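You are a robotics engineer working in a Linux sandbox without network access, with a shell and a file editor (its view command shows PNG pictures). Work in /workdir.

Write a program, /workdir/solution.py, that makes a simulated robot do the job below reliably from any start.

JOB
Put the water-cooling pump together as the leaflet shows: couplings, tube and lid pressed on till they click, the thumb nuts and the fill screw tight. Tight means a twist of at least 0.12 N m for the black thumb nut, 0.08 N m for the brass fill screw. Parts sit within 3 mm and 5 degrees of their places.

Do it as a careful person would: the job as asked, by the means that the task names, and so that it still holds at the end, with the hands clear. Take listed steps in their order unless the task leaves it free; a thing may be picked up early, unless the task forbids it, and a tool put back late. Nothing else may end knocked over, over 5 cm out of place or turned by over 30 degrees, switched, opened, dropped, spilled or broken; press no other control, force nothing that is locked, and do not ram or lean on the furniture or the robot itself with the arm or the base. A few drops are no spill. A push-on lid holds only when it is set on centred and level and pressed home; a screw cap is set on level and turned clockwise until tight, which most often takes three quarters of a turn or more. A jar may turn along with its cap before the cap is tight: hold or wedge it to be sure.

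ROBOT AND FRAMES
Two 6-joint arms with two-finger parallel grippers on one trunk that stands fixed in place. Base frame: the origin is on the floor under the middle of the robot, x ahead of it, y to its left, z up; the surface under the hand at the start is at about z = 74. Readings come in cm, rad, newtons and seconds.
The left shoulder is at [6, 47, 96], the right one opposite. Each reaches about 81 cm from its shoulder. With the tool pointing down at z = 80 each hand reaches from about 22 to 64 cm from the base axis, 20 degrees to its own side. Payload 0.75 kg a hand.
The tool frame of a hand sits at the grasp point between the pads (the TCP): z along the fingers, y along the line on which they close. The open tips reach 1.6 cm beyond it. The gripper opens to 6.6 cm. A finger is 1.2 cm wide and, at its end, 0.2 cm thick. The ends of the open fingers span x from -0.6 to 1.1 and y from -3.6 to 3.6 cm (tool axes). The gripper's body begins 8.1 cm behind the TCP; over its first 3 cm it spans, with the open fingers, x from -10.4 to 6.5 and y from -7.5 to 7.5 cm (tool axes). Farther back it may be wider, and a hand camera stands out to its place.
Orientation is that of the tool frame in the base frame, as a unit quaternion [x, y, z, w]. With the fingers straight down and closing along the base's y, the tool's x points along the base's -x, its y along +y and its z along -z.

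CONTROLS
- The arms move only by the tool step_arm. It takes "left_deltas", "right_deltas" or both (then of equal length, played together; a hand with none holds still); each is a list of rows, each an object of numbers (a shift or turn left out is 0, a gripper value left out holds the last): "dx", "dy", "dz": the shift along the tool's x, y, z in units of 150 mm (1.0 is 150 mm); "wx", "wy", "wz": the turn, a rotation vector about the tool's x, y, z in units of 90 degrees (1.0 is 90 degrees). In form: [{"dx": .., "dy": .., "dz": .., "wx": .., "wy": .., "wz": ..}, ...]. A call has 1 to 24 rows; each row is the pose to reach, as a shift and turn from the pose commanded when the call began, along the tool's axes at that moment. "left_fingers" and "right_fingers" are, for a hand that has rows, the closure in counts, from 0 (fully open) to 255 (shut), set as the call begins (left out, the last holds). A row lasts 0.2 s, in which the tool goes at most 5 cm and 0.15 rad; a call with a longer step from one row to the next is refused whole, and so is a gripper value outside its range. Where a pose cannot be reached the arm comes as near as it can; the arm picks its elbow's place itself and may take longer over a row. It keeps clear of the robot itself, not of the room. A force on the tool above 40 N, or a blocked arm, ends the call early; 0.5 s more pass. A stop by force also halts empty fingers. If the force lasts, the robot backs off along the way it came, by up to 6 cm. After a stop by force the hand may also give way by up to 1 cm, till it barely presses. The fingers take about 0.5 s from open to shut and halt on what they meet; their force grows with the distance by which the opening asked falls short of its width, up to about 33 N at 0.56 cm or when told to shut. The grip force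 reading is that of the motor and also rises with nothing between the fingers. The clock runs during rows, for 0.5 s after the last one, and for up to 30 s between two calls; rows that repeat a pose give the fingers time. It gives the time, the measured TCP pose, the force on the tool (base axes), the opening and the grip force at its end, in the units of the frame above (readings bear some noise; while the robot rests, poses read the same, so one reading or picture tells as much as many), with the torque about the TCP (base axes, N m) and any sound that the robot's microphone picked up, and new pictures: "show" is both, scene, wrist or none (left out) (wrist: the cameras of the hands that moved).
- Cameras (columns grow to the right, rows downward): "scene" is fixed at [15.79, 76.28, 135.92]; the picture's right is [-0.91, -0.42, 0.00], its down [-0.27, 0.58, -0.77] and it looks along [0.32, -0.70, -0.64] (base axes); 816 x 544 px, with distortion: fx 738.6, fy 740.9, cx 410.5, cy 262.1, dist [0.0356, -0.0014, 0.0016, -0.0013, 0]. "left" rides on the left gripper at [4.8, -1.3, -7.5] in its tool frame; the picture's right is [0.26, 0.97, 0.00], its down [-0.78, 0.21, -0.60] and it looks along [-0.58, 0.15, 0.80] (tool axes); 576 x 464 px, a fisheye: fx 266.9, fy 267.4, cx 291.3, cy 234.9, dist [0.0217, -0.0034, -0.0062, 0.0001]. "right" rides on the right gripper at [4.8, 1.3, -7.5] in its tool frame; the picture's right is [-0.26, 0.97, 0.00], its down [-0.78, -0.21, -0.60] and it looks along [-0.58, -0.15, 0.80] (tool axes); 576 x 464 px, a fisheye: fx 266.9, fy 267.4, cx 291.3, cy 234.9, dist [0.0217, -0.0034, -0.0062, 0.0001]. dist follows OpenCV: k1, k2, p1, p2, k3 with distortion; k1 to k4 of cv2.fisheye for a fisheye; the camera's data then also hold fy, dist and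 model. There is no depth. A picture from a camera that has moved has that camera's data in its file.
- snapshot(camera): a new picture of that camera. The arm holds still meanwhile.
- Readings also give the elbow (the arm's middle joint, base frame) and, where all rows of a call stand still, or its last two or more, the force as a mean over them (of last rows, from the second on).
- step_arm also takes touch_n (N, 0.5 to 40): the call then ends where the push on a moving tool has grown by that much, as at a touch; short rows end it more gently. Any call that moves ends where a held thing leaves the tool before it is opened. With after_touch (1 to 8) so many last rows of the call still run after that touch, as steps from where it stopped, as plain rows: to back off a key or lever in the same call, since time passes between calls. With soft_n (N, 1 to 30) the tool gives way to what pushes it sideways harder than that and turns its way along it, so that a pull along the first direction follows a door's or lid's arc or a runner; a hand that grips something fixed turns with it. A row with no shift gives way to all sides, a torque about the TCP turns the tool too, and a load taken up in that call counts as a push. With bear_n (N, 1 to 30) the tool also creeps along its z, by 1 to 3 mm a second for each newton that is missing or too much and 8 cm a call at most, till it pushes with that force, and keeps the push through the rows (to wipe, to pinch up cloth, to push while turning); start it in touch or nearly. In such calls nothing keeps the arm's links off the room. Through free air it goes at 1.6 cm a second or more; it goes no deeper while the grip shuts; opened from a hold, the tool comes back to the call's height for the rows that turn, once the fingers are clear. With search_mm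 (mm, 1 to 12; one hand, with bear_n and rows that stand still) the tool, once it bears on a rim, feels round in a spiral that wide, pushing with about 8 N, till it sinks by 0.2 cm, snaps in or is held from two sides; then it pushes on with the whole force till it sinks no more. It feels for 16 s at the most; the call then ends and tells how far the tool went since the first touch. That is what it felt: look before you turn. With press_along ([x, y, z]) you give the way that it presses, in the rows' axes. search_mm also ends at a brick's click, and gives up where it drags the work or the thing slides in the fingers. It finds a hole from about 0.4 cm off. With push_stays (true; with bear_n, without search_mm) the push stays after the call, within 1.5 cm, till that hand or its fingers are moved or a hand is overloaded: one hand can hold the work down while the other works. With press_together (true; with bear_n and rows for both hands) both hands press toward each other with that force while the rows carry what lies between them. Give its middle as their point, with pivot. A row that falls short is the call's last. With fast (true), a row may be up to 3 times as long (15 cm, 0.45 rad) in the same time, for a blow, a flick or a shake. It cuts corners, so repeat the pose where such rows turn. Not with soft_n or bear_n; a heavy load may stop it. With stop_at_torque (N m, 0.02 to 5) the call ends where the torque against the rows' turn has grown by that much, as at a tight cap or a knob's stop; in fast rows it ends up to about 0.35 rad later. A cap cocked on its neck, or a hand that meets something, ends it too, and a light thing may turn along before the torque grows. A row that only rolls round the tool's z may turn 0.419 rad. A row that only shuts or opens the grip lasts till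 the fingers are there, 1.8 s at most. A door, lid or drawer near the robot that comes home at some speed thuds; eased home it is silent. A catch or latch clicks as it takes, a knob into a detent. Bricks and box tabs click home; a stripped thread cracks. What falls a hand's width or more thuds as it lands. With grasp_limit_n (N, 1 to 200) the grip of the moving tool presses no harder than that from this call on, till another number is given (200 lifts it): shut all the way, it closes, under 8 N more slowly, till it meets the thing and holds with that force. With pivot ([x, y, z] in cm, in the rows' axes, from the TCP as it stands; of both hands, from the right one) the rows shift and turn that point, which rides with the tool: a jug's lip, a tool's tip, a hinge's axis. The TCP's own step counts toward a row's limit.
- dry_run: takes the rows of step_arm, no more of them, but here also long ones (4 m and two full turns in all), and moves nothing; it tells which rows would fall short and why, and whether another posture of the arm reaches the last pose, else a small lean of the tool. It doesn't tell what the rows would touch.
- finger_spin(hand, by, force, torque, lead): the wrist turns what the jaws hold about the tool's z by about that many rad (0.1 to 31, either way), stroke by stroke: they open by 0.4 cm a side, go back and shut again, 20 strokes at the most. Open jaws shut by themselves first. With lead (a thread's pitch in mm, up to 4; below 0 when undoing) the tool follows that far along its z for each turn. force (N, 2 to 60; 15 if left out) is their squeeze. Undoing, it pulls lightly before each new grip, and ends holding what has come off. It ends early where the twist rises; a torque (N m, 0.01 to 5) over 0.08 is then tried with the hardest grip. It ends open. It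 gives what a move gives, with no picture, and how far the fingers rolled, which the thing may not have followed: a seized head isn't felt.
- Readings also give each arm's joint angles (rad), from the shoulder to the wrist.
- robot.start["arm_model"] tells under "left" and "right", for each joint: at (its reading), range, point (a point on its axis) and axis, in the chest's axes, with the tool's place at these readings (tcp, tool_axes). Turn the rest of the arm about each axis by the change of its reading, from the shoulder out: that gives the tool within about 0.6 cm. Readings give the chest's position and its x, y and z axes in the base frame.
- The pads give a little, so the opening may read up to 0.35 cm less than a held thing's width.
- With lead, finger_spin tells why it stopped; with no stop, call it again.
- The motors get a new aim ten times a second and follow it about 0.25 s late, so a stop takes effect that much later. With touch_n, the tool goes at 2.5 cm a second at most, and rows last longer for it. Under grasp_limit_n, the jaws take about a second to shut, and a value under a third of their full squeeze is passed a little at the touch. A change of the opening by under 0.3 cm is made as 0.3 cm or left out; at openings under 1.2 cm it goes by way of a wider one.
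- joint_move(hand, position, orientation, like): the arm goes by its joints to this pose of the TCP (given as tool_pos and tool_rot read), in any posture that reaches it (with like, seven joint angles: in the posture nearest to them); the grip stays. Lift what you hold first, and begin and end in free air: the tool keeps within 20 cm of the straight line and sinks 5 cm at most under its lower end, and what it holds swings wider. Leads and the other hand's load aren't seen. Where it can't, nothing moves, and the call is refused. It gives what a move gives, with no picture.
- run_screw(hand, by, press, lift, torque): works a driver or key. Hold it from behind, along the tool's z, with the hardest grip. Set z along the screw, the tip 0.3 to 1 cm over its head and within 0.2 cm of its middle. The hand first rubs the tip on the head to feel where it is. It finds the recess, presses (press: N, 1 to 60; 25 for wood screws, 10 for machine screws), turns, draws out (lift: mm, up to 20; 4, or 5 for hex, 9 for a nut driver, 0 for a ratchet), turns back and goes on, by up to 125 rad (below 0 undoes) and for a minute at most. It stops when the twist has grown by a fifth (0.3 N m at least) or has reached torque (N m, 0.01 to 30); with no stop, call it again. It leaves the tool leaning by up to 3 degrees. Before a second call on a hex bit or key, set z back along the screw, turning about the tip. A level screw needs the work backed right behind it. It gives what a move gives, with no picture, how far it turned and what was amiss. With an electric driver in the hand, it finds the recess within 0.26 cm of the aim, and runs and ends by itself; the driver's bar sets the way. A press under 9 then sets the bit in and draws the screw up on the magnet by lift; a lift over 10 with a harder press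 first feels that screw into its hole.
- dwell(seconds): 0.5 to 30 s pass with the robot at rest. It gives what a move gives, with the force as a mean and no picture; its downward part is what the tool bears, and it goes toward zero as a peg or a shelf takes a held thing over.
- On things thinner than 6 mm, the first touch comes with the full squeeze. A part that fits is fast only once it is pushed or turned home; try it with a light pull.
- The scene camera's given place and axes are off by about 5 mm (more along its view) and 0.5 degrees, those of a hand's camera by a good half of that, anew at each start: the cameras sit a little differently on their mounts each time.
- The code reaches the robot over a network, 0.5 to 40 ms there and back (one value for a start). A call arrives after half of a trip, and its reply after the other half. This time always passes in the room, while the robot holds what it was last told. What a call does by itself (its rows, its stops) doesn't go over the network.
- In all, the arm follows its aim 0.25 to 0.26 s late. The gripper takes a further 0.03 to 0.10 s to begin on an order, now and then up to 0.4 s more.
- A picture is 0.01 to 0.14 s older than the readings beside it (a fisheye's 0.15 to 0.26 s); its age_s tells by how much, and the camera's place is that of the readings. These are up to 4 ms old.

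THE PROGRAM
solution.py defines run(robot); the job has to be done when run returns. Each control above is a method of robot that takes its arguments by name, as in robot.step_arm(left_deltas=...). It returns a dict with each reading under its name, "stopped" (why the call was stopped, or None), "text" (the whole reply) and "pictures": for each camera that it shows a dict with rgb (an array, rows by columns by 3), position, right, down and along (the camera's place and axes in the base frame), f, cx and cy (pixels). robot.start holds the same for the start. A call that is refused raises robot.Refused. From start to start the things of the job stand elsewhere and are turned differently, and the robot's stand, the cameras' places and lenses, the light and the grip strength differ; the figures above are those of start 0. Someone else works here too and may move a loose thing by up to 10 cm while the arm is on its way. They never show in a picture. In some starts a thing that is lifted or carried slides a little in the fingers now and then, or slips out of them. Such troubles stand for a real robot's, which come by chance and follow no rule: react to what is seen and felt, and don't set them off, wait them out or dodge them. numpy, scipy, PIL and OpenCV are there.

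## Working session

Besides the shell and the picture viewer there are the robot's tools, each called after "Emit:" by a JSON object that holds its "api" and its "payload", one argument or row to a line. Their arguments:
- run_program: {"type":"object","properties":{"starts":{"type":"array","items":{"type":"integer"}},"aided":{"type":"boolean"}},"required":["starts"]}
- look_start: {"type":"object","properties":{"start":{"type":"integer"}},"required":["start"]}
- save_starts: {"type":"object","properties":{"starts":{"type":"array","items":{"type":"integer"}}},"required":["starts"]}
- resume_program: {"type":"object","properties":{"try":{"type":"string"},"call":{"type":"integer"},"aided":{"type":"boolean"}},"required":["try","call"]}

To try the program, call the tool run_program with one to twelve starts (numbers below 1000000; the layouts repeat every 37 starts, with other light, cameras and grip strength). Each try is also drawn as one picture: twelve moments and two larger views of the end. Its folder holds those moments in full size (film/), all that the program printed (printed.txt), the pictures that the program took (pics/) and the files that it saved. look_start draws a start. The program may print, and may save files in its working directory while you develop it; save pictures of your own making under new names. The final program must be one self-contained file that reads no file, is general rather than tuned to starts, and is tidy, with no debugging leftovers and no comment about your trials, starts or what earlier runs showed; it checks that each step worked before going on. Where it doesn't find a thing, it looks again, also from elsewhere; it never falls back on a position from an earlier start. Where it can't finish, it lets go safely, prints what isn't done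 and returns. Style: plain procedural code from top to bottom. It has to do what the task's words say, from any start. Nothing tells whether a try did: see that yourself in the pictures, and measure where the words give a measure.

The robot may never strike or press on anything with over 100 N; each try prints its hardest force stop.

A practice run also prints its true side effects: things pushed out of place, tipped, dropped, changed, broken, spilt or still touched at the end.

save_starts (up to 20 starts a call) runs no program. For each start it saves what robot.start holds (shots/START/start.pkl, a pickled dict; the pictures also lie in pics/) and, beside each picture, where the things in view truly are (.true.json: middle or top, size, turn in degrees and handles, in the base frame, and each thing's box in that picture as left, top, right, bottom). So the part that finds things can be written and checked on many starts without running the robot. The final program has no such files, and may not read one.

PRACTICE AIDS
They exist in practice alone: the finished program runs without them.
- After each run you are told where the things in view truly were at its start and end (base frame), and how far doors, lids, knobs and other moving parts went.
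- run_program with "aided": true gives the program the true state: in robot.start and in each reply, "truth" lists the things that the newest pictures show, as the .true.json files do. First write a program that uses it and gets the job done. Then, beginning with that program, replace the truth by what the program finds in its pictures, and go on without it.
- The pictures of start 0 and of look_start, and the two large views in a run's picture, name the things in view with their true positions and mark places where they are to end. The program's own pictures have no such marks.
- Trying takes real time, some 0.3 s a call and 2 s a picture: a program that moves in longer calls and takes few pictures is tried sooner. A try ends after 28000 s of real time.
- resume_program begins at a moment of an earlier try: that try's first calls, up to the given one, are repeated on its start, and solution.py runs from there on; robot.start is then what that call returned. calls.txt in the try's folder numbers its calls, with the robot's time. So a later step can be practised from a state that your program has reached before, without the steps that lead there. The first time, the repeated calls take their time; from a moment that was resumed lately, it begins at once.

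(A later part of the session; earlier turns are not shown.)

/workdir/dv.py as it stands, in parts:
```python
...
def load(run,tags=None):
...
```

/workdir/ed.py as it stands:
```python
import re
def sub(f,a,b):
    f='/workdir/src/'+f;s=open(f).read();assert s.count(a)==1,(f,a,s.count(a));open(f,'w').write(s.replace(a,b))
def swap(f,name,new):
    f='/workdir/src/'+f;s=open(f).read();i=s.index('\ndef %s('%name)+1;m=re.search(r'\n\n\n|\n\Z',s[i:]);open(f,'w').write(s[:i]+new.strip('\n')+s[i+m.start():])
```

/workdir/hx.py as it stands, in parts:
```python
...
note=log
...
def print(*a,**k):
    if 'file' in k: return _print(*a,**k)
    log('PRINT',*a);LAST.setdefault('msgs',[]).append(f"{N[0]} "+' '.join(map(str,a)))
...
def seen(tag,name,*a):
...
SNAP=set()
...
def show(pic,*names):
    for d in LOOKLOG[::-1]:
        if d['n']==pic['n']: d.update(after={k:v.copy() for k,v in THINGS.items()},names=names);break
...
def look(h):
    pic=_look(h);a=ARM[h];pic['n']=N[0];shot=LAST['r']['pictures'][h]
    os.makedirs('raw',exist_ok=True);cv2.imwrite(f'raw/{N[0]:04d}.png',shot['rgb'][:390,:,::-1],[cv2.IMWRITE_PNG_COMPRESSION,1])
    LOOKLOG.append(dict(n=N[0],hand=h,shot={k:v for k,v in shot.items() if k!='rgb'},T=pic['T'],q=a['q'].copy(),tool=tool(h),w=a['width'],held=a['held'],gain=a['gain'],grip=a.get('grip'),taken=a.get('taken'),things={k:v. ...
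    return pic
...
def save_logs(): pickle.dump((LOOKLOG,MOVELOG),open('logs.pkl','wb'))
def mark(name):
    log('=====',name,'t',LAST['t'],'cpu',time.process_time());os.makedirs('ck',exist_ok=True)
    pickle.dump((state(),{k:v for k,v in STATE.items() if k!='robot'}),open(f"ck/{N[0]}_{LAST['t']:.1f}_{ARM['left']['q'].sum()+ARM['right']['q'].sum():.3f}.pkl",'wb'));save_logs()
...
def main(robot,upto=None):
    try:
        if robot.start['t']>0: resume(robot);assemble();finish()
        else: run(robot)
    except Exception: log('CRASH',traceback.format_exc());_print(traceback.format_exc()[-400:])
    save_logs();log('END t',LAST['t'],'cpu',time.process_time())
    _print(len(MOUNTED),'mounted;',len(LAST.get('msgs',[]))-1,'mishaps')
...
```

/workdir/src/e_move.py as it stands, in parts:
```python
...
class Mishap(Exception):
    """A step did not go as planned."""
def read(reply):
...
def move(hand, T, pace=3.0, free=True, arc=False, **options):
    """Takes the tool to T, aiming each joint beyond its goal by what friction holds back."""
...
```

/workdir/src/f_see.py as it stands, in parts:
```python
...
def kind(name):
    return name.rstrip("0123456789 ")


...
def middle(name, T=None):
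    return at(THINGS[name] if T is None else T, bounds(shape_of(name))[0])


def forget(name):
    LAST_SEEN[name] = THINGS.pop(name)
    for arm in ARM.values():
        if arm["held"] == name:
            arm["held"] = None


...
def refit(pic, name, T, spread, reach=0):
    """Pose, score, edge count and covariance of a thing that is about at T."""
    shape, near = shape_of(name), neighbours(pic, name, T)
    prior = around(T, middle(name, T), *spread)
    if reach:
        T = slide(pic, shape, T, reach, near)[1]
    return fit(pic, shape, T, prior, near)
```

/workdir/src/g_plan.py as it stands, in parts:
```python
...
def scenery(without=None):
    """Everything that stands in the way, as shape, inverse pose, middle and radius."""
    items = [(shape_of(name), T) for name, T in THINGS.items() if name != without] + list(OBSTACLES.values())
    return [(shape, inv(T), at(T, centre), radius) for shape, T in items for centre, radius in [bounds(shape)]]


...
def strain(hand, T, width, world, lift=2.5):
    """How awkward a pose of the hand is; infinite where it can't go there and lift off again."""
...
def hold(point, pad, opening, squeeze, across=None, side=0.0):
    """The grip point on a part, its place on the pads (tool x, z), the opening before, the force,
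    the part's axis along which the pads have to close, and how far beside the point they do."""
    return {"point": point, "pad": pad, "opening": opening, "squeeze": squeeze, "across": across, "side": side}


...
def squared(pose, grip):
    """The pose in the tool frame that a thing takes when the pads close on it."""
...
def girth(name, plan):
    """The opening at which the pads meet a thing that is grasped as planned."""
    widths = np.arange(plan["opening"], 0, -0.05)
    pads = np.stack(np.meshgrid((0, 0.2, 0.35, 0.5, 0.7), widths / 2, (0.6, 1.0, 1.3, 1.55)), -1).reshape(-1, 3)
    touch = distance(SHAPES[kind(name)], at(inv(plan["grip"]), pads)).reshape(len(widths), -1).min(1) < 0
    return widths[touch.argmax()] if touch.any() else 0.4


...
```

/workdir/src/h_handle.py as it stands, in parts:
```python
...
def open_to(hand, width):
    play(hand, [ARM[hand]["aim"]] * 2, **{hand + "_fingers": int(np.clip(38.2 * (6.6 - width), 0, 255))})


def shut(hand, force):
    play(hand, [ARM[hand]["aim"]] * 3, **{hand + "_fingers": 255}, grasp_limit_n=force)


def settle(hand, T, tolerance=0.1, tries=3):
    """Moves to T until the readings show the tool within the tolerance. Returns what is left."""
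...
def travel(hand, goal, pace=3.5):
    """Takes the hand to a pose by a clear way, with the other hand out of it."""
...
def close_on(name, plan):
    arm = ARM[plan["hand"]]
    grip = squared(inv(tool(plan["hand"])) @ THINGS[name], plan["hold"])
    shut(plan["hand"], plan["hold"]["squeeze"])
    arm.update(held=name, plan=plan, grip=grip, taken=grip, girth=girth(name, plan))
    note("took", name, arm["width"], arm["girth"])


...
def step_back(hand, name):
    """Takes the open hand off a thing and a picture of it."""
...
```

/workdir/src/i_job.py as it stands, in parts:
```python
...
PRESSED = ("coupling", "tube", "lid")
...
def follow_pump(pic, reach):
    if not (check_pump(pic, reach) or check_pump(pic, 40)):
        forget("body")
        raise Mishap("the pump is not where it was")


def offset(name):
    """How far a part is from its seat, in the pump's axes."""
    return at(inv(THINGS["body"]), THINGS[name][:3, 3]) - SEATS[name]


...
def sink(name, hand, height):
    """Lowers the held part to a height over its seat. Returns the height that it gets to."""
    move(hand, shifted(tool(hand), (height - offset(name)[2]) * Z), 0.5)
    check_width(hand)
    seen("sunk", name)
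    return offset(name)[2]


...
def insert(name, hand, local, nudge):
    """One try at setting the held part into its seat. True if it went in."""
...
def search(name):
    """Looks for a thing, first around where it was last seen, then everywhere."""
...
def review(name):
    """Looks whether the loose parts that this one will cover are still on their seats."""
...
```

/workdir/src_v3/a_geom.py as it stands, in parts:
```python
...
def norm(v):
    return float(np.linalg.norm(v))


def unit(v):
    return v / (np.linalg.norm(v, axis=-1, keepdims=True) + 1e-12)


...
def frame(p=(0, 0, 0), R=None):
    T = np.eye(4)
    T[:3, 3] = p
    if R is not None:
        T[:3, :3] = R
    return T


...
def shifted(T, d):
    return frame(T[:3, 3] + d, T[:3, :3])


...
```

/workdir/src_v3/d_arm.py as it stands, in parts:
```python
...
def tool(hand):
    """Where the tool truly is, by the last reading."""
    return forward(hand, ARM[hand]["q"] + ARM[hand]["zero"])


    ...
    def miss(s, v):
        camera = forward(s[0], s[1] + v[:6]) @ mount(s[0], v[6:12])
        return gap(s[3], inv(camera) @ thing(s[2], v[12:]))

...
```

```bash
cd /workdir; cat src/i_job.py
```

```text
# ---------------------------------------------------------------- mounting

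# Heights over the seat: where a part is lined up, where it is lowered to, and what shows that it went in.
DESCENT = {"impeller": (0.7, 0.12, 0.5), "ring": (1.1, 1.1, 9), "top": (3.15, 1.9, 2.4), "nut": (1.0, 0.2, 9),
           "coupling": (1.15, 0.6, 0.66), "strainer": (1.4, 0.1, 0.6), "tube": (1.35, 0.2, 0.6), "lid": (1.2, 0.45, 0.7),
           "screw": (1.1, 0.45, 9)}
PRESSED = ("coupling", "tube", "lid")
# The angle through which a thread runs, its length, and the torque at which its part is tight.
THREADS = {"nut": (38.0, 0.46, 0.125), "screw": (30.4, 0.74, 0.1)}
ROLL = 2.83
NUDGES = [(0, 0), (0, 0), (0.12, 0), (-0.12, 0), (0, 0.12), (0, -0.12), (0.22, 0), (-0.22, 0)]


def check_pump(pic, reach):
    """Updates the pump's pose from a picture. False if it isn't where it was."""
    B = level(THINGS["body"])
    T, score, count, _ = refit(pic, "body", B, (0.4, 0.06, 0.003, 0.03), reach)
    note("pump", score, count, gap(THINGS["body"], T))
    if score > 0.55 and count > 25:
        THINGS["body"] = T
    return score > 0.55 and count > 25


def follow_pump(pic, reach):
    if not (check_pump(pic, reach) or check_pump(pic, 40)):
        forget("body")
        raise Mishap("the pump is not where it was")


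def offset(name):
    """How far a part is from its seat, in the pump's axes."""
    return at(inv(THINGS["body"]), THINGS[name][:3, 3]) - SEATS[name]


def give_up(name, hand, reason):
    """Takes the held part off the pump and puts it on the table, to start afresh."""
    rise(hand, HOVER[kind(name)] + 1.2 - offset(name)[2], 1.0)
    put_away(hand)
    raise Mishap(reason % name)


def check_hold(name, hand, pic):
    """Makes sure that the part is still held so that it can be mounted."""
    seen_well = check_grip(hand, pic)
    planned, grip = ARM[hand]["plan"]["grip"], ARM[hand]["grip"]
    askew = angle_between(planned[:3, 2], grip[:3, 2]) > (4 if kind(name) in THREADED else 8) * DEG
    if askew or norm(gap(planned, grip)[:3]) > 1.2 or not seen_well:
        give_up(name, hand, "the %s has slid in the fingers")


def approach(name, hand):
    """Brings the held part over its seat. Returns the pose on the pump that it is to get."""
    poses = seat_poses(name, hand, ARM[hand]["grip"], scenery(name))
    pose = next((p["pose"] for p in poses[:8] if arm_gets_there(hand, holding(hand, p["pose"]))), None)
    if pose is None:
        give_up(name, hand, "the hand can't take the %s to its seat")
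    local, clear = inv(THINGS["body"]) @ pose, (HOVER[kind(name)] + 1.2) * Z
    over, found = shifted(holding(hand, pose), clear), []
    views = [lifted(hand, over, over[2, 3] + (3.5 if name == "tube" else 0.5))]
    if name == "top":
        beside = [shifted(over, y * over[:3, 1]) for y in (7, -7)]
        views = sorted((T for T in beside if strain(hand, T, 6.6, scenery(name), 0) < np.inf),
                       key=lambda T: norm(gap(tool(hand), T)[:3]))
    for T in views:
        travel(hand, over if T is None else T)
        pic = look(hand)
        check_hold(name, hand, pic)
        follow_pump(pic, 14)
        found.append(THINGS["body"])
    if len(found) > 1:
        THINGS["body"] = twisted(found[0], gap(*found) / 2, found[0][:3, 3])
    over = shifted(holding(hand, THINGS["body"] @ local), clear)
    if norm(gap(tool(hand), over)[:2]) > 0.6:
        travel(hand, over)
    return local


def over_seat(hand, local, height, nudge):
    return shifted(holding(hand, THINGS["body"] @ local), height * Z + tool(hand)[:3, :2] @ nudge)


def line_up(name, hand, local, height, nudge, tolerance=0.07):
    """Holds the part at this height over its seat, centred by what the camera shows."""
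    for _ in range(4):
        settle(hand, over_seat(hand, local, height, nudge), tolerance)
        pic = look(hand)
        check_hold(name, hand, pic)
        if name != "top":
            check_pump(pic, 0)
        miss = norm((over_seat(hand, local, height, nudge) @ ARM[hand]["grip"] - THINGS[name])[:2, 3])
        seen("lined", name)
        if miss < tolerance:
            break
    show(pic, name, "body")
    if miss > 0.6:
        give_up(name, hand, "the %s can't be lined up")


def sink(name, hand, height):
    """Lowers the held part to a height over its seat. Returns the height that it gets to."""
    move(hand, shifted(tool(hand), (height - offset(name)[2]) * Z), 0.5)
    check_width(hand)
    seen("sunk", name)
    return offset(name)[2]


def press_home(hand, T, entered):
    """Pushes ever harder until there is a click, while the wrist keeps the tool over its final pose T."""
    arm = ARM[hand]
    for force in np.arange(1, 34, 1.5):
        here = shifted(tool(hand), -0.06 * Z)
        aim, miss = pressing(hand, here, force), gap(here, T)
        if miss[2] > 0.7 or force > 6 and -miss[2] > entered:
            break
        steer = np.linalg.solve(jacobian(hand, arm["q"] + arm["zero"])[:2, 3:5], miss[:2])
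        aim[3:5] += steer + np.clip(steer / 0.002, -1, 1) * FRICTION[3:5]
        play(hand, [aim] * 2)
        note("  push", force, T[:3, :3].T @ gap(T, tool(hand))[:3], arm["force"])
        if STATE["clicked"] or norm(arm["force"]) > 34:
            break
    play(hand, [arm["q"] - SAG] * 2)
    return STATE["clicked"]


def roll(hand, by, rate, **options):
    """Rolls the wrist by this angle. Returns how far it got, and whether a torque stopped it."""
    arm = ARM[hand]
    start, count = arm["q"][5], min(24, int(abs(by) / rate) + 1)
    rows = [{"wz": float(by * (k + 1) / count / (90 * DEG))} for k in range(count)]
    stopped = call("step_arm", **{hand + "_deltas": rows}, **options)["stopped"]
    arm["aim"] = arm["q"].copy() if stopped else arm["aim"] + by * np.eye(6)[5]
    return arm["q"][5] - start, "torque" in (stopped or "")


def thread_takes(name, hand):
    """Gives the part its first stroke, and tries with a light pull whether the thread holds it."""
    turned = roll(hand, ROLL - ARM[hand]["aim"][5], 0.3, stop_at_torque=0.08)[0]
    check_width(hand)
    before = tool(hand)
    move(hand, shifted(before, 0.5 * Z), 0.5)
    seen("pulled", name, gap(before, tool(hand))[:3], ARM[hand]["force"])
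    if tool(hand)[2, 3] - before[2, 3] > 0.3:
        return False
    TURNED[name] = turned
    move(hand, before, 0.5)
    return True


def insert(name, hand, local, nudge):
    """One try at setting the held part into its seat. True if it went in."""
    part = kind(name)
    start, depth, entered = DESCENT[part]
    if offset(name)[2] > HOVER[part] > start + 1:
        line_up(name, hand, local, HOVER[part], (0, 0), 0.25)
    line_up(name, hand, local, start, nudge)
    reached = sink(name, hand, depth) if depth < start else start
    if part in PRESSED:
        done = STATE["clicked"] or press_home(hand, over_seat(hand, local, 0, nudge), entered)
        seen("clicked", name, done)
    elif part in THREADED:
        done = thread_takes(name, hand)
    else:
        done = reached < entered and (part != "top" or sink(name, hand, -0.4) < 0.35)
    if not done:
        rise(hand, start + 0.4 - offset(name)[2], 0.5)
    return done


def centre_ring(hand):
    """Nudges the ring to the middle from two sides, so that it drops over the collar."""
    rise(hand, 1.5, 0.7)
    open_to(hand, 6.2)
    for angle in (45 * DEG, 135 * DEG):
        B, world = THINGS["body"], scenery()
        turns = [pointing(heading(B[:3, 0]) + angle + half) for half in (0, np.pi)]
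        T = min((frame(at(B, SEATS["ring"]) - R @ [0.35, 0, 1.66], R) for R in turns),
                key=lambda T: strain(hand, shifted(T, Z), 6.2, world) + 0.5 * norm(gap(tool(hand), T)[3:]))
        travel(hand, shifted(T, 1.8 * Z))
        follow_pump(look(hand), 6)
        T = THINGS["body"] @ inv(B) @ T
        settle(hand, shifted(T, 0.6 * Z), 0.12)
        move(hand, shifted(tool(hand), (T[2, 3] - tool(hand)[2, 3]) * Z), 0.5)
        open_to(hand, 4.9)
        seen("squeezed", "ring", gap(T, tool(hand))[:3], ARM[hand]["width"])
        open_to(hand, 6.2)
        rise(hand, 1.8)


def sits(pic, name):
    """Whether the picture shows the part on its seat. If not, it counts as lost."""
    MOUNTED.pop(name, None)
    follow_pump(pic, 6)
    P = THINGS["body"] @ frame(SEATS[name])
    score = refit(pic, name, P, (0.08, 0.04, 0.015, 0.01))[1]
    THINGS[name], rival, _, _ = refit(pic, name, P, (0.3, 0.25, 0.1, 0.02), 8)
    seen("left", name, score, rival, THINGS[name][:3, 2])
    show(pic, name, "body")
    forget(name)
    if score > max(CONVINCING[kind(name)] - 0.15, rival - 0.15):
        MOUNTED[name] = np.array(SEATS[name], float)
    return name in MOUNTED


def mount(name, hand):
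    part, STATE["clicked"] = kind(name), False
    local = approach(name, hand)
    try:
        if not any(insert(name, hand, local, nudge) for nudge in NUDGES):
            give_up(name, hand, "the %s does not go in")
    except Mishap:
        if not (part in PRESSED and STATE["clicked"] or name in TURNED):
            raise
    release(hand, {"ring": 0.9, "impeller": 4.4}.get(part, MOUNTING[part]["opening"]))
    THINGS[name] = THINGS["body"] @ local
    seen("released", name)
    if name == "ring":
        centre_ring(hand)
    if part in PRESSED + THREADED:
        MOUNTED[name] = np.array(SEATS[name], float)
        del THINGS[name]
        if part in PRESSED:
            rise(hand, 1.5, 0.7)
    elif not sits(step_back(hand, name), name):
        raise Mishap("the %s does not sit right" % name)


def regrip(name, hand, pad):
    """Shuts the fingers afresh on a part that its thread holds. False if they miss it."""
    grip, R = MOUNTING[kind(name)], pointing(heading(-tool(hand)[:3, 0]))
    follow_pump(look(hand), 6)
    settle(hand, frame(at(THINGS["body"], MOUNTED[name] + grip["point"]) - R @ [pad, 0, grip["pad"][1]], R), 0.12)
    shut(hand, 200)
    return abs(ARM[hand]["width"] - 2 * SHAPES[kind(name)][-1]["r"]) < 0.4


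def screw_down(name):
    """Turns a part that its thread holds, in long strokes while it runs freely, then in short ones until tight."""
    (angle, length, torque), grip = THREADS[kind(name)], MOUNTING[kind(name)]
    point = at(THINGS["body"], MOUNTED[name] + grip["point"])
    hand = min(seat_hands(name, THINGS["body"]) or HANDS, key=lambda h: norm(tool(h)[:3, 3] - point))
    arm, met, stops, tight = ARM[hand], False, 0, 0
    if norm(tool(hand)[:3, 3] - point) > 2:
        travel(hand, frame(point + 4 * Z, pointing(radial(hand, point))))
        open_to(hand, grip["opening"])
        follow_pump(look(hand), 14)
    for _ in range(30):
        left = angle - TURNED[name]
        MOUNTED[name] = SEATS[name] + length * max(0, left) / angle * Z
        free = left > 0.7 and not met
        by = min(left - 0.3, 2 * ROLL) if free else 0.55
        if arm["aim"][5] + by > ROLL:
            roll(hand, -ROLL - arm["aim"][5], 0.41)
        if regrip(name, hand, 0.05 if free else 0.22):
            turned, stopped = roll(hand, by, 0.4 if free else 0.125, stop_at_torque=torque if met else 0.05)
            TURNED[name] += turned
            tight, stops = tight + (met and stopped), stops + stopped if met or stopped else 0
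            met = stopped
            seen("stroke", name, TURNED[name] / 2 / np.pi, turned, stopped, arm["width"])
        release(hand, grip["opening"])
        if tight >= 2 and stops >= 3 or stops >= 6:
            MOUNTED[name] = np.array(SEATS[name], float)
            del TURNED[name]
            return rise(hand, 2.0, 1.0)
    raise Mishap("the %s does not get tight" % name)


# ---------------------------------------------------------------- the job

def survey_poses():
    return [(hand, frame((x, side * y, z), pointing(side * yaw * DEG, pitch * DEG)))
            for hand, side in zip(HANDS, (1, -1)) for x, y, z, yaw, pitch in SURVEY]


def wake(start):
    for hand in HANDS:
        read_arm_model(start, hand)
    read(start)
    for hand in HANDS:
        arm = ARM[hand]
        arm["aim"] = arm["q"] - SAG
        arm["mount"] = arm["seen mount"] = find_mount(hand, start["pictures"][hand])[1]


def survey():
    """Looks the table over with both hands, learns their errors and finds the things."""
    pics = []
    for hand, T in survey_poses():
        if STATE.get("busy") != hand:
            move(other(hand), home(other(hand)), 3.5, arc=True)
            STATE["busy"] = hand
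        move(hand, T, 3.5, arc=True)
        pics.append(look(hand))
    calibrate(pics)
    map_table(pics)
    inventory(pics)


def search(name):
    """Looks for a thing, first around where it was last seen, then everywhere."""
    busy, pics = STATE["busy"], []
    centre = LAST_SEEN[name][:3, 3] * [1, 1, 0] + TABLE * Z if name in LAST_SEEN else np.array([40, 0, TABLE])
    points = centre + np.array([r * way(yaw) for r in (3, 7, 11) for yaw in YAWS])
    views = sorted(survey_poses(), key=lambda v: -(in_view(*v, points) / np.linalg.norm(points - v[1][:3, 3], axis=1)).sum())
    yaws = radial(busy, centre) + np.array([0, -70, 70]) * DEG
    views[:0] = [(busy, frame(centre - 3 * way(yaw), pointing(yaw))) for yaw in yaws]
    floor = TABLE + 13 + 7 * (name == "body" and "strainer" in MOUNTED)
    rise(busy, floor - tool(busy)[2, 3])
    for count, (hand, T) in enumerate(views, 1):
        held, poses = ARM[hand]["held"], (lifted(hand, T, floor + up) for up in (0, 4, 8, 12))
        T = next((U for U in poses if U is not None and from_trunk(U) > 0.5
                  and room(scenery(held), U, loaded_points(hand)) > 1.5), None)
        if T is not None:
            travel(hand, T)
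            if not held and ARM[hand]["width"] < 6.4:
                open_to(hand, 6.6)
            pics.append(look(hand))
            pics[-1]["free"][covered(pics[-1], [(shape_of(held), THINGS[held])] if held else [])] = 0
        if count in (3, 7, 13, len(views)):
            inventory(pics, count > 3)
            if name in THINGS:
                return
    raise Mishap("the %s is nowhere to be seen" % name)


def recover():
    """Brings the hands to rest, clear of the work, after a mishap."""
    hand = STATE["busy"]
    arm = ARM[hand]
    play(hand, [arm["q"] - SAG] * 5)
    name = arm["held"]
    if name and arm["width"] < 0.15:
        forget(name)
    elif name == "body" or name and "body" in THINGS and norm(offset(name) / [0.4, 0.4, DESCENT[kind(name)][0] - 0.4]) < 1:
        release(hand, arm["plan"]["opening"])
    elif name:
        arm["girth"] = arm["width"]
    elif arm["width"] < 2.4:
        open_to(hand, arm["width"] + 1.2)
    rise(hand, 3)


def review(name):
    """Looks whether the loose parts that this one will cover are still on their seats."""
    for part in {"top": ("impeller", "ring"), "tube": ("strainer",)}.get(name, ()):
        seat = at(THINGS["body"], SEATS[part])
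        hand = min(HANDS, key=lambda h: stretch(h, seat))
        yaw = radial(hand, seat)
        travel(hand, lifted(hand, frame(seat - 2 * way(yaw), pointing(yaw)), seat[2] + 4.5 + 5 * (part == "strainer")))
        open_to(hand, 6.6)
        if not sits(look(hand), part):
            raise Mishap("the %s has left its seat" % part)


def install(name, again):
    """One attempt at a step of the leaflet."""
    if "body" not in THINGS:
        search("body")
    for hand in HANDS:
        if ARM[hand]["held"]:
            put_away(hand)
    if again:
        review(name)
    if name not in THINGS and name not in MOUNTED:
        search(name)
    if not STATE.get("placed") or pump_cost(THINGS["body"]) == np.inf:
        place_pump(False)
        STATE["placed"] = True
    if name not in MOUNTED:
        mount(name, bring(name))
    if name in TURNED:
        screw_down(name)


def undone():
    return [name for name in SEATS if name not in MOUNTED or name in TURNED]


def assemble():
    attempts = dict.fromkeys(SEATS, 0)
    while undone() and attempts[undone()[0]] < 8:
        name = undone()[0]
        mark(name)
        attempts[name] += 1
        try:
            install(name, attempts[name] > 1)
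        except Mishap as mishap:
            print("%s: %s" % (name, mishap))
            with contextlib.suppress(Mishap):
                recover()


def run(robot):
    STATE["robot"] = robot
    wake(robot.start)
    survey()
    assemble()
    finish()


def finish():
    for hand in HANDS:
        with contextlib.suppress(Mishap):
            if ARM[hand]["held"]:
                put_away(hand)
    with contextlib.suppress(Mishap):
        travel(STATE["busy"], home(STATE["busy"]))
    print("Not done: " + ", ".join(undone()) if undone() else "The pump is assembled.")
```

```bash
cd /workdir; ls runs | tail -8; sed -n '/===== top/,/PRINT/p' runs/043_start9/log.txt | head -40; grep -h "sunk top" runs/04[13]_*/log.txt | cut -c1-150
```

```text
041_start6
041_start8
041_start9
042_start6
043_start11
043_start12
043_start2
043_start9
 123 ===== top t 247.0 cpu 35.46
 124 bring top left [41.76 32.12 76.1 ]
 128 check top 0.87 317 [ 0.01 -0.02  0.06 -0.   -0.   -0.  ]
 132 took top 5.57 5.55
 134 grip top 0.83 [ 0.07  0.   -0.03  0.    0.   -0.  ] 5.57
 138 grip top 0.84 [ 0.07  0.   -0.03  0.    0.   -0.  ] 5.57
 138 pump 0.91 471 [-0.04  0.07 -0.01  0.   -0.   -0.  ]
 140 grip top 0.82 [ 0.07  0.   -0.03  0.    0.   -0.  ] 5.57
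 140 pump 0.86 284 [ 0.11 -0.07  0.02 -0.   -0.   -0.  ]
 144 grip top 0.83 [ 0.07  0.   -0.03  0.    0.   -0.  ] 5.57
 144 lined top [0.06 0.02 3.13] TRUE [-0.    0.    3.05] tilt 0 yaw 0 ERR [-0.06  0.02 -0.08] left
 146 sunk top [0.08 0.05 2.17] TRUE [0.11 0.09 2.05] tilt 0 yaw 0 ERR [ 0.02 -0.04 -0.12] left
 147   > ['stopped in row 10 (left hand): the force on the tool passed its limit at 43 N (the readings are from after the stop); the commanded pose is now the measured one']
 147 PRINT top: stopped in row 10 (left hand): the force on the tool passed its limit at 43 N (the readings are from after the stop); the commanded pose is now the measured one
 151 ===== top t 286.1 cpu 36.4
 156 pump 0.89 219 [ 0.02 -0.01  0.    0.    0.    0.  ]
 156 left impeller [-0.  0.  0.] 0.0 0.0 [0. 0. 1.] TRUE [0.   0.09 0.02] tilt 0 yaw 262 ERR [ 0.06 -0.07  0.02] left
 156 PRINT top: the impeller has left its seat
 186 sunk top [-0.04  0.04  1.87] TRUE [0.   0.   1.75] tilt 0 yaw 0 ERR [ 0.04  0.04 -0.12] left
 188 sunk top [0.03 0.05 0.04] TRUE [ 0.1  -0.03 -0.05] tilt 1 yaw 0 ERR [ 0.07  0.08 -0.1 ] left
 164 sunk top [-0.    0.03  2.05] TRUE [0.   0.   1.95] tilt 0 yaw 0 ERR [ 0.    0.03 -0.1 ] left
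 166 sunk top [-0.07  0.07  0.03] TRUE [ 0.    0.   -0.05] tilt 0 yaw 0 ERR [ 0.07  0.07 -0.08] left
 209 sunk top [0.06 0.02 1.83] TRUE [0.   0.   1.65] tilt 1 yaw -1 ERR [-0.07  0.02 -0.18] left
 211 sunk top [ 0.08 -0.02  0.05] TRUE [ 0.05 -0.09 -0.05] tilt 0 yaw -1 ERR [-0.03  0.07 -0.1 ] left
 203 sunk top [0.04 0.02 2.15] TRUE [0.   0.   2.05] tilt 0 yaw 0 ERR [-0.04  0.02 -0.1 ] left
 205 sunk top [0.09 0.03 2.14] TRUE [0.   0.   2.05] tilt 0 yaw 0 ERR [-0.09  0.03 -0.09] left
 211 sunk top [-0.11 -0.    1.77] TRUE [-0.08  0.06  1.65] tilt 0 yaw 0 ERR [ 0.02 -0.06 -0.12] left
 213 sunk top [-0.01  0.02  0.05] TRUE [ 0.    0.   -0.05] tilt 0 yaw 0 ERR [ 0.    0.02 -0.1 ] left
 203 sunk top [0.03 0.03 2.15] TRUE [0.06 0.08 2.05] tilt 0 yaw 0 ERR [ 0.02 -0.05 -0.1 ] left
 205 sunk top [0.08 0.05 2.12] TRUE [0.06 0.08 2.05] tilt 0 yaw 0 ERR [-0.02 -0.04 -0.07] left
 218 sunk top [-0.08  0.04  2.43] TRUE [-0.02  0.14  2.35] tilt 0 yaw 0 ERR [ 0.06 -0.1  -0.08] left
 233 sunk top [-0.1   0.01  2.01] TRUE [-0.08  0.06  1.95] tilt 0 yaw 0 ERR [ 0.01 -0.05 -0.06] left
 235 sunk top [-0.09  0.04  0.04] TRUE [ 0.    0.   -0.05] tilt 0 yaw 0 ERR [ 0.08  0.04 -0.09] left
 173 sunk top [ 0.03 -0.01  1.94] TRUE [0.   0.   1.85] tilt 0 yaw 0 ERR [ 0.03  0.01 -0.09] left
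 175 sunk top [0.02 0.02 0.01] TRUE [ 0.    0.   -0.05] tilt 0 yaw 0 ERR [ 0.02 -0.02 -0.06] left
 140 sunk top [ 0.04 -0.05  2.01] TRUE [ 0.07 -0.12  1.95] tilt 0 yaw 0 ERR [ 0.03  0.07 -0.06] left
 142 sunk top [ 0.11 -0.01  0.02] TRUE [ 0.07 -0.12 -0.05] tilt 0 yaw 0 ERR [-0.04  0.11 -0.07] left
 129 sunk top [ 0.06 -0.09  2.02] TRUE [-0.01 -0.1   1.85] tilt 0 yaw 0 ERR [-0.06  0.01 -0.17] left
 131 sunk top [0.05 0.   0.06] TRUE [-0.    0.   -0.05] tilt 0 yaw 0 ERR [-0.05  0.01 -0.11] left
 182 sunk top [ 0.06 -0.05  2.04] TRUE [ 0.   -0.1   1.95] tilt 0 yaw 0 ERR [ 0.06 -0.05 -0.09] left
 184 sunk top [ 0.03 -0.03  0.02] TRUE [ 0.   -0.1  -0.05] tilt 0 yaw 0 ERR [ 0.03 -0.07 -0.07] left
 214 sunk top [ 0.08 -0.04  2.13] TRUE [0.09 0.05 2.05] tilt 0 yaw 0 ERR [ 0.01 -0.08 -0.08] left
 216 sunk top [ 0.06 -0.1   0.03] TRUE [ 0.09  0.05 -0.05] tilt 0 yaw 0 ERR [ 0.03 -0.15 -0.08] left
 226 sunk top [0.07 0.06 1.97] TRUE [0.01 0.1  1.85] tilt 0 yaw 0 ERR [-0.06 -0.04 -0.12] left
 228 sunk top [0.04 0.02 0.02] TRUE [ 0.    0.   -0.05] tilt 0 yaw 0 ERR [-0.04  0.02 -0.07] left
 146 sunk top [0.08 0.05 2.17] TRUE [0.11 0.09 2.05] tilt 0 yaw 0 ERR [ 0.02 -0.04 -0.12] left
```

```bash
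cd /workdir; grep -h "squeezed\|left ring\|released ring" runs/043_*/log.txt | cut -c1-220; python3 - <<'E'
import pickle,numpy as np,collections
for s in (2,9):
    L,M=pickle.load(open(f'runs/043_start{s}/logs.pkl','rb'))
    print(s,collections.Counter((m[1],round(m[4],1)) for m in M if not m[5]).most_common(14))
E
sed -n 135,150p runs/043_start9/calls.txt | cut -c1-260
```

```text
 126 released ring [-0.  0. -0.] TRUE [ 0.19  0.14 -0.05] tilt 6 yaw -62 ERR [ 0.23 -0.08 -0.05] left
 137 squeezed ring [ 0.17 -0.11 -0.05] [ 0.13 -0.15 -0.02] 5.02 TRUE [-0.    0.04 -0.05] tilt 5 yaw -58 ERR [-0.01 -0.23  0.  ] left
 148 squeezed ring [ 0.14 -0.1  -0.05] [ 0.32 -0.15  0.57] 5.02 TRUE [-0.    0.04 -0.05] tilt 0 yaw -57 ERR [ 0.2  -0.01  0.  ] left
 153 left ring [-0.05  0.06 -0.02] 0.88 0.89 [-0.01  0.01  1.  ] TRUE [-0.    0.04 -0.05] tilt 0 yaw -57 ERR [-0.05  0.02 -0.03] left
 159 released ring [ 0.  0. -0.] TRUE [ 0.05  0.34 -0.05] tilt 6 yaw -91 ERR [ 0.02 -0.35 -0.04] left
 171 squeezed ring [ 0.04  0.02 -0.04] [ 0.06  0.04 -0.01] 5.04 TRUE [ 0.1   0.26 -0.15] tilt 5 yaw -92 ERR [ 0.21 -0.12 -0.11] left
 181 squeezed ring [-0.02  0.05 -0.01] [-0.04  0.16  0.16] 5.11 TRUE [ 0.05  0.12 -0.05] tilt 4 yaw -92 ERR [-0.   -0.1  -0.04] left
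 187 left ring [0.02 0.05 0.19] 0.87 0.96 [0.02 0.07 1.  ] TRUE [ 0.05  0.12 -0.05] tilt 4 yaw -92 ERR [-0.02 -0.07 -0.24] left
 170 released ring [-0. -0. -0.] TRUE [-0.22 -0.12 -0.15] tilt 6 yaw -89 ERR [-0.19  0.17 -0.15] left
 183 squeezed ring [ 0.11  0.03 -0.  ] [-0.01  0.05  0.04] 5.06 TRUE [-0.22 -0.12 -0.15] tilt 6 yaw -89 ERR [-0.34 -0.12 -0.15] left
 195 squeezed ring [0.06 0.07 0.01] [ 0.04 -0.08  0.2 ] 5.11 TRUE [-0.21 -0.02 -0.15] tilt 5 yaw -89 ERR [-0.12  0.26 -0.16] left
 200 left ring [-0.1  -0.08  0.21] 0.8 0.86 [ 0.03 -0.06  1.  ] TRUE [-0.21 -0.02 -0.15] tilt 5 yaw -89 ERR [-0.11  0.04 -0.36] left
  97 released ring [-0.  0. -0.] TRUE [-0.3   0.01 -0.15] tilt 5 yaw -76 ERR [-0.3  -0.05 -0.15] left
 108 squeezed ring [-0.01 -0.02 -0.01] [ 0.02 -0.01 -0.  ] 5.02 TRUE [-0.1  -0.   -0.05] tilt 0 yaw -76 ERR [-0.05 -0.07 -0.04] left
 118 squeezed ring [-0.03  0.02  0.02] [-0.02 -0.08  0.12] 5.02 TRUE [-0.1  -0.   -0.05] tilt 0 yaw -76 ERR [-0.04  0.07 -0.07] left
 123 left ring [-0.07  0.01  0.05] 0.98 0.98 [-0.01  0.02  1.  ] TRUE [-0.1  -0.   -0.05] tilt 0 yaw -76 ERR [-0.01  0.03 -0.1 ] left
2 [(('left', 6.6), 183), (('left', 3.1), 167), (('left', 3.0), 133), (('left', 1.5), 52), (('left', 6.5), 47), (('left', 3.2), 33), (('left', 6.2), 18), (('right', 6.6), 14), (('left', 6.3), 9), (('left', 3.6), 6), (('left', 5.8), 5), (('left', 1.0), 4), (('left', 2.9), 4), (('left', 4.5), 3)]
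9 [(('right', 6.6), 252), (('left', 6.6), 204), (('left', 6.2), 17), (('left', 5.2), 3), (('left', 1.5), 3), (('left', 6.5), 3), (('left', 4.4), 2), (('left', 0.9), 2), (('left', 5.0), 2), (('left', 3.2), 1), (('left', 0.3), 1), (('left', 5.6), 1)]
135 263.3 s dry_run
136 265.3 s step_arm
137 268.0 s step_arm
138 268.5 s snapshot
139 271.0 s step_arm
140 271.5 s snapshot
141 273.4 s step_arm
142 275.0 s step_arm
143 276.1 s step_arm
144 276.6 s snapshot
145 278.6 s step_arm
146 278.7 s snapshot
147 281.0 s step_arm
148 282.8 s step_arm
149 283.5 s step_arm
150 284.4 s step_arm
```

```bash
cd /workdir; for s in 2 11 12; do echo S$s; grep -h "push\|clicked\|sunk coupling\|lined coupling" runs/043_start$s/log.txt | cut -c1-140 | awk '{print}' | head -90 | tail -n +1 | grep -v "lined" ; done | head -150
```

```text
S2
 287 sunk coupling 1 [-0.05 -0.07  0.84] TRUE [-0.06 -0.05  0.58] tilt 3 yaw -223 ERR [-0.    0.02 -0.26] left
 288   push 1.0 [-0.05  0.01 -0.84] [ 2.8 -5.3  4. ]
 289   push 2.5 [-0.05  0.01 -0.79] [ 3.  -5.6  5.9]
 290   push 4.0 [-0.04  0.02 -0.79] [-2.2  2.9  6.1]
 291   push 5.5 [-0.05  0.03 -0.75] [ 3.  -4.9  9.3]
 293 clicked coupling 1 [-0.04 -0.05  0.74] False TRUE [-0.05  0.05  0.58] tilt 2 yaw -223 ERR [-0.03  0.09 -0.16] left
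 298 sunk coupling 1 [0.1  0.08 0.82] TRUE [0.05 0.04 0.58] tilt 1 yaw -224 ERR [ 0.06 -0.01 -0.25] left
 299   push 1.0 [ 0.05 -0.03 -0.73] [ 0.3 -0.3  7. ]
 300   push 2.5 [ 0.04 -0.02 -0.73] [ 3.1 -5.7 10.4]
 301   push 4.0 [ 0.03 -0.02 -0.72] [-3.   2.6 10. ]
 302   push 5.5 [ 0.01 -0.04 -0.65] [ 2.5 -4.1 12.1]
 303   push 7.0 [ 0.01 -0.04 -0.65] [ 2.6 -3.9 14.3]
 304   push 8.5 [ 0.01 -0.04 -0.62] [ 0.2  0.1 13. ]
 305   push 10.0 [-0.01 -0.04 -0.6 ] [ 2.8 -4.6 15.8]
 306   push 11.5 [-0.01 -0.02 -0.58] [ 1.5 -2.2 14.7]
 307   push 13.0 [-0.01 -0.02 -0.57] [-0.7  0.8 16.2]
 308   push 14.5 [-0.01 -0.02 -0.56] [ 2.8 -4.8 18.5]
 309   push 16.0 [ 0.07 -0.04 -0.44] [-1.   1.4 18.2]
 310   push 17.5 [ 0.04 -0.01 -0.35] [ 2.7 -3.9 21.2]
 311   push 19.0 [ 0.09 -0.03 -0.15] [ 0.6  0.2 21. ]
 312   push 20.5 [ 0.11 -0.02  0.26] [ 3.2 -4.5 22.4]
 314 clicked coupling 1 [ 0.07  0.04 -0.27] True TRUE [-0.05  0.05 -0.02] tilt 0 yaw -226 ERR [0.12 0.06 0.25] left
 398 sunk coupling 2 [-0.03  0.    0.8 ] TRUE [-0.12  0.04  0.68] tilt 1 yaw 56 ERR [ 0.06 -0.07 -0.12] left
 399   push 1.0 [-0.01 -0.   -0.79] [ 2.3 -3.   5.6]
 400   push 2.5 [-0.01 -0.04 -0.7 ] [-1.4  2.1  4.5]
 401   push 4.0 [-0.01 -0.04 -0.69] [ 0.4 -0.6  7.7]
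 402   push 5.5 [-0.01 -0.04 -0.68] [ 1.1 -1.4  9.8]
 403   push 7.0 [-0.02 -0.05 -0.58] [-1.9  3.3  8.7]
 404   push 8.5 [-0.02 -0.05 -0.58] [ 0.2  0.5 13. ]
 405   push 10.0 [-0.02 -0.06 -0.55] [-2.9  4.5 13.8]
 406   push 11.5 [-0.02 -0.05 -0.54] [ 1.4 -2.5 15.7]
 407   push 13.0 [-0.01 -0.06 -0.46] [ 2.8 -4.2 18.2]
 408   push 14.5 [-0.03 -0.07 -0.36] [ 4.4 -4.6 19.5]
 409   push 16.0 [-0.03 -0.1  -0.18] [-2.5  1.9 17.4]
 410   push 17.5 [-0.01 -0.1  -0.01] [ 0.8 -0.1 20. ]
 411   push 19.0 [ 0.01 -0.09  0.35] [ 2.8 -3.7 21.4]
 413 clicked coupling 2 [-0.   -0.   -0.36] True TRUE [-0.01  0.13 -0.02] tilt 2 yaw 57 ERR [0.13 0.02 0.34] left
S11
 270 sunk coupling 1 [-0.02  0.09  0.82] TRUE [-0.05  0.    0.68] tilt 1 yaw -239 ERR [ 0.05 -0.07 -0.14] left
 271   push 1.0 [ 0.05 -0.03 -0.81] [ 1.5 -1.6  4.5]
 272   push 2.5 [ 0.04 -0.03 -0.79] [ 1.1 -2.2  8. ]
 273   push 4.0 [ 0.05 -0.03 -0.75] [ 2.3 -3.6  8.1]
 274   push 5.5 [ 0.05 -0.02 -0.67] [ 1.9 -1.5  9.6]
 275   push 7.0 [ 0.04 -0.02 -0.66] [ 2.  -2.7 12.6]
 276   push 8.5 [ 0.06 -0.02 -0.59] [ 4.1 -2.8 15.9]
 277   push 10.0 [ 0.06 -0.01 -0.56] [-3.3  2.2 15.8]
 278   push 11.5 [ 0.04 -0.01 -0.55] [ 2.9 -2.8 17. ]
 279   push 13.0 [ 0.04 -0.01 -0.52] [ 0.3 -1.4 17.5]
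 280   push 14.5 [ 0.01 -0.   -0.45] [ 4.2 -5.7 19.2]
 281   push 16.0 [ 0.01 -0.   -0.44] [ 2.7 -2.7 20.2]
 282   push 17.5 [ 0.06  0.01 -0.25] [-1.4  0.9 18.6]
 283   push 19.0 [ 0.1  -0.02 -0.1 ] [ 0.  -1.  20.5]
 284   push 20.5 [0.09 0.   0.3 ] [-0.3 -0.2 19.5]
 286 clicked coupling 1 [ 0.05  0.01 -0.3 ] True TRUE [ 0.05 -0.09 -0.02] tilt 0 yaw -241 ERR [ 0.02 -0.1   0.28] left
 375 sunk coupling 2 [0.03 0.04 0.84] TRUE [0.05 0.01 0.68] tilt 2 yaw -321 ERR [-0.05  0.01 -0.16] left
 376   push 1.0 [-0.02  0.02 -0.78] [ 2.9 -2.2  7.6]
 377   push 2.5 [-0.    0.   -0.75] [-2.8  2.5  5. ]
 378   push 4.0 [-0.02 -0.01 -0.71] [-2.5  1.7  8.1]
 379   push 5.5 [-0.02 -0.01 -0.69] [-0.6 -0.5 10.1]
 380   push 7.0 [ 0.    0.01 -0.63] [-3.   1.1 12.1]
 381   push 8.5 [ 0.    0.01 -0.62] [ 0.8 -0.2 13.5]
 382   push 10.0 [-0.02 -0.   -0.53] [-1.8  1.5 12.6]
 383   push 11.5 [ 0.02  0.01 -0.48] [-4.2  3.9 15.6]
 384   push 13.0 [ 0.03  0.03 -0.48] [ 4.4 -2.3 18.4]
 385   push 14.5 [ 0.02  0.02 -0.43] [ 0.9  0.  17. ]
 386   push 16.0 [-0.01  0.01 -0.38] [ 4.1 -4.1 19.9]
 387   push 17.5 [ 0.01  0.01 -0.33] [ 1.4 -1.  18.6]
 388   push 19.0 [ 0.05  0.01 -0.17] [ 2.8 -2.5 21.3]
 389   push 20.5 [ 0.06 -0.    0.19] [ 5.3 -4.9 21.6]
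 391 clicked coupling 2 [ 0.04 -0.02 -0.18] True TRUE [ 0.06 -0.09 -0.02] tilt 0 yaw -323 ERR [-0.08 -0.01  0.16] left
S12
 352 sunk coupling 1 [0.08 0.07 0.87] TRUE [0.03 0.04 0.68] tilt 0 yaw 41 ERR [ 0.06  0.01 -0.19] left
 353   push 1.0 [ 0.07 -0.01 -0.87] [ 3.8 -3.1  5.2]
 354   push 2.5 [ 0.06 -0.01 -0.84] [-2.   2.   5.8]
 355   push 4.0 [ 0.06 -0.01 -0.84] [-1.1  2.3  6.9]
 356   push 5.5 [ 0.06 -0.01 -0.73] [-2.4  3.8  9. ]
 358 clicked coupling 1 [0.07 0.03 0.71] False TRUE [-0.06 -0.    0.58] tilt 0 yaw 41 ERR [ 0.13  0.06 -0.13] left
 368 sunk coupling 1 [0.03 0.05 0.7 ] TRUE [-0.06 -0.    0.58] tilt 0 yaw 41 ERR [ 0.1   0.02 -0.12] left
 369   push 1.0 [ 0.06 -0.04 -0.7 ] [0.3 0.9 3.8]
 370   push 2.5 [ 0.06 -0.04 -0.69] [ 6.2 -5.4  6.8]
 371   push 4.0 [ 0.06 -0.05 -0.69] [ 3.5 -2.   7.3]
 372   push 5.5 [ 0.06 -0.05 -0.69] [ 4.1 -1.7  9. ]
 373   push 7.0 [ 0.07 -0.1  -0.64] [-4.   5.1  8.9]
 374   push 8.5 [ 0.1  -0.11 -0.64] [ 2.5 -2.2 11.9]
 375   push 10.0 [ 0.08 -0.09 -0.56] [ 0.1  0.9 10.8]
 376   push 11.5 [ 0.09 -0.1  -0.55] [ 5.6 -3.8 15. ]
 377   push 13.0 [ 0.08 -0.09 -0.53] [ 3.  -1.7 14.6]
 378   push 14.5 [ 0.1  -0.11 -0.52] [ 2.8 -2.2 17.6]
 379   push 16.0 [ 0.02 -0.15 -0.44] [-0.4 -0.4 16.7]
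 380   push 17.5 [ 0.02 -0.13 -0.36] [ 5.4 -4.4 19.5]
 381   push 19.0 [-0.12 -0.13  0.09] [ 1.7 -0.9 18.9]
 383 clicked coupling 1 [-0.2  -0.13 -0.12] True TRUE [-0.15 -0.05 -0.02] tilt 5 yaw 46 ERR [-0.08  0.03  0.1 ] left
 438 sunk coupling 2 [-0.    0.01  0.8 ] TRUE [-0.08 -0.04  0.68] tilt 0 yaw -132 ERR [-0.03 -0.09 -0.12] left
 439   push 1.0 [-0.01  0.03 -0.75] [ 3.6 -5.5  6.5]
 440   push 2.5 [ 0.    0.04 -0.69] [ 6.3 -7.8  8.6]
 441   push 4.0 [-0.01  0.04 -0.68] [ 5.6 -7.5 10.4]
 442   push 5.5 [-0.01  0.05 -0.64] [-5.5  6.2  6.8]
 443   push 7.0 [-0.01  0.05 -0.64] [ 0.3 -0.8 10.2]
 444   push 8.5 [-0.02  0.05 -0.59] [ 5.4 -5.4 13.9]
 445   push 10.0 [-0.01  0.05 -0.59] [-2.5  1.7 14.1]
 446   push 11.5 [-0.02  0.05 -0.59] [ 3. -4. 15.]
 447   push 13.0 [-0.03  0.06 -0.55] [ 0.2  0.1 15.6]
 448   push 14.5 [-0.03  0.05 -0.48] [ 4.4 -4.4 18.4]
 449   push 16.0 [-0.08  0.07 -0.16] [ 3.7 -5.1 16.6]
 451 clicked coupling 2 [0.01 0.03 0.13] True TRUE [-0.08 -0.04 -0.02] tilt 1 yaw -132 ERR [-0.04 -0.11 -0.15] left
```

```bash
cd /workdir; cp -r src src_v4; cat > /tmp/p.py <<'E'
import sys; sys.path.insert(0,'/workdir')
from ed import *
swap('i_job.py','centre_ring','''
def centre_ring(hand, pic):
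    """While the ring hangs on the collar, nudges it to the middle between the fingers. Returns the last picture."""
    for _ in range(4):
        follow_pump(pic, 6)
        seat, world = at(THINGS["body"], SEATS["ring"]), scenery("ring")
        P = THINGS["ring"] = refit(pic, "ring", frame(seat), (0.3, 0.25, 0.1, 0.02), 8)[0]
        seen("hangs", "ring", P[:3, 2])
        if norm(P[:2, 2]) + 0.2 * (P[2, 3] - seat[2]) < 0.065:
            break
        low = unit(P[:3, 2] * [1, 1, 0])
        T = min((frame(seat - 0.1 * low - R @ [0.35, 0, 1.7], R) for R in map(pointing, YAWS)),
                key=lambda T: strain(hand, shifted(T, 0.3 * Z), 6.2, world) + 6 * abs(T[:3, 0] @ low))
        open_to(hand, 6.2)
        travel(hand, shifted(T, 1.8 * Z))
        settle(hand, shifted(T, 0.6 * Z), 0.1)
        move(hand, shifted(tool(hand), (T[2, 3] - tool(hand)[2, 3]) * Z), 0.5)
        open_to(hand, 4.85)
        seen("squeezed", "ring", gap(T, tool(hand))[:3], ARM[hand]["width"])
        open_to(hand, 6.2)
        pic = step_back(hand, "ring")
    return pic
''')
sub('i_job.py','''    if name == "ring":
        centre_ring(hand)
    if part in PRESSED + THREADED:''','''    if part in PRESSED + THREADED:''')
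sub('i_job.py','''    elif not sits(step_back(hand, name), name):
        raise Mishap("the %s does not sit right" % name)''','''    elif not sits(hand, step_back(hand, name), name):
        raise Mishap("the %s does not sit right" % name)''')
swap('i_job.py','sits','''
def sits(hand, pic, name):
    """Whether the picture shows the part on its seat. If not, it counts as lost."""
    MOUNTED.pop(name, None)
    if name == "ring":
        pic = centre_ring(hand, pic)
    follow_pump(pic, 6)
    P = THINGS["body"] @ frame(SEATS[name])
    score = refit(pic, name, P, (0.08, 0.04, 0.015, 0.01))[1]
    THINGS[name], rival, _, _ = refit(pic, name, P, (0.3, 0.25, 0.1, 0.02), 8)
    seen("left", name, score, rival, THINGS[name][:3, 2])
    show(pic, name, "body")
    forget(name)
    if score > max(CONVINCING[kind(name)] - 0.15, rival - 0.15):
        MOUNTED[name] = np.array(SEATS[name], float)
    return name in MOUNTED
''')
sub('i_job.py','''        P = THINGS["ring"] = refit(pic, "ring", frame(seat), (0.3, 0.25, 0.1, 0.02), 8)[0]
        seen("hangs", "ring", P[:3, 2])
        if norm(P[:2, 2]) + 0.2 * (P[2, 3] - seat[2]) < 0.065:''','''        P, score, _, _ = refit(pic, "ring", frame(seat), (0.3, 0.25, 0.1, 0.02), 8)
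        THINGS["ring"] = P
        seen("hangs", "ring", score, P[:3, 2])
        if score < 0.5 or norm(P[:2, 2]) + 0.2 * (P[2, 3] - seat[2]) < 0.065:''')
sub('i_job.py','if not sits(look(hand), part):','if not sits(hand, look(hand), part):')
sub('i_job.py','sink(name, hand, -0.4) < 0.35)','sink(name, hand, -0.2) < 0.22)')
sub('i_job.py','force > 6 and -miss[2] > entered','force > 12 and -miss[2] > entered')
sub('i_job.py','"coupling": (1.15, 0.6, 0.66)','"coupling": (1.15, 0.6, 0.7)')
sub('i_job.py','''    if again:
        review(name)
    if name not in THINGS and name not in MOUNTED:
        search(name)
''','''    if name not in THINGS and name not in MOUNTED:
        search(name)
    if again and name in THINGS and offset(name)[2] < -2 - SEATS[name][2] / 4:
        review(name)
''')
sub('i_job.py','offset(name)[2] < -2 - SEATS[name][2] / 4','middle(name)[2] < TABLE + 5')
sub('h_handle.py','''    arm = ARM[plan["hand"]]
    grip = squared(inv(tool(plan["hand"])) @ THINGS[name], plan["hold"])
    shut(plan["hand"], plan["hold"]["squeeze"])
    arm.update(held=name, plan=plan, grip=grip, taken=grip, girth=girth(name, plan))
    note("took", name, arm["width"], arm["girth"])''','''    hand, hold = plan["hand"], plan["hold"]
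    if hold is MOUNTING["coupling"]:  # with the fingertips on its collar, it can't tip when it is pressed
        shut(hand, 3)
        move(hand, shifted(tool(hand), -0.5 * Z), 0.4)
        note("collar", at(tool(hand), [0.35, 0, 1.6])[2] - TABLE, ARM[hand]["force"], ARM[hand]["width"])
    grip = squared(inv(tool(hand)) @ THINGS[name], hold)
    shut(hand, hold["squeeze"])
    ARM[hand].update(held=name, plan=plan, grip=grip, taken=grip, girth=girth(name, plan))
    note("took", name, ARM[hand]["width"], ARM[hand]["girth"])''')
s=open('/workdir/hx.py').read()
s=s.replace("""def mark(name):
""","""LIMIT={'mishaps':9,'t':3200}
def mark(name):
    if len(LAST.get('msgs',[]))>=LIMIT['mishaps'] or LAST['t']>LIMIT['t']: raise RuntimeError('dev guard')
""")
open('/workdir/hx.py','w').write(s)
E
python3 /tmp/p.py; cat > solution.py <<'E'
import sys; sys.path.insert(0,'/workdir')
import hx
def run(robot):
    hx.SNAP.update(('sunk','stroke','clicked','released','squeezed'))
    hx.LIMIT.update(mishaps=4,t=1400)
    todo=['ring','top','nut 1','nut 2','coupling 1','coupling 2']
    hx.undone=lambda:[n for n in todo if n not in hx.MOUNTED or n in hx.TURNED]
    hx.review=lambda n:None
    ins=hx.insert
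    a=hx.np.random.RandomState(int(robot.start['left_tool_pos'][0]*100)).rand()*6.28
    hx.insert=lambda n,h,l,nudge: ins(n,h,l,(.3*hx.np.cos(a),.3*hx.np.sin(a)) if n=='ring' else nudge)
    hx.main(robot)
E
python3 -c "import hx"
```

```text
(no output)
```

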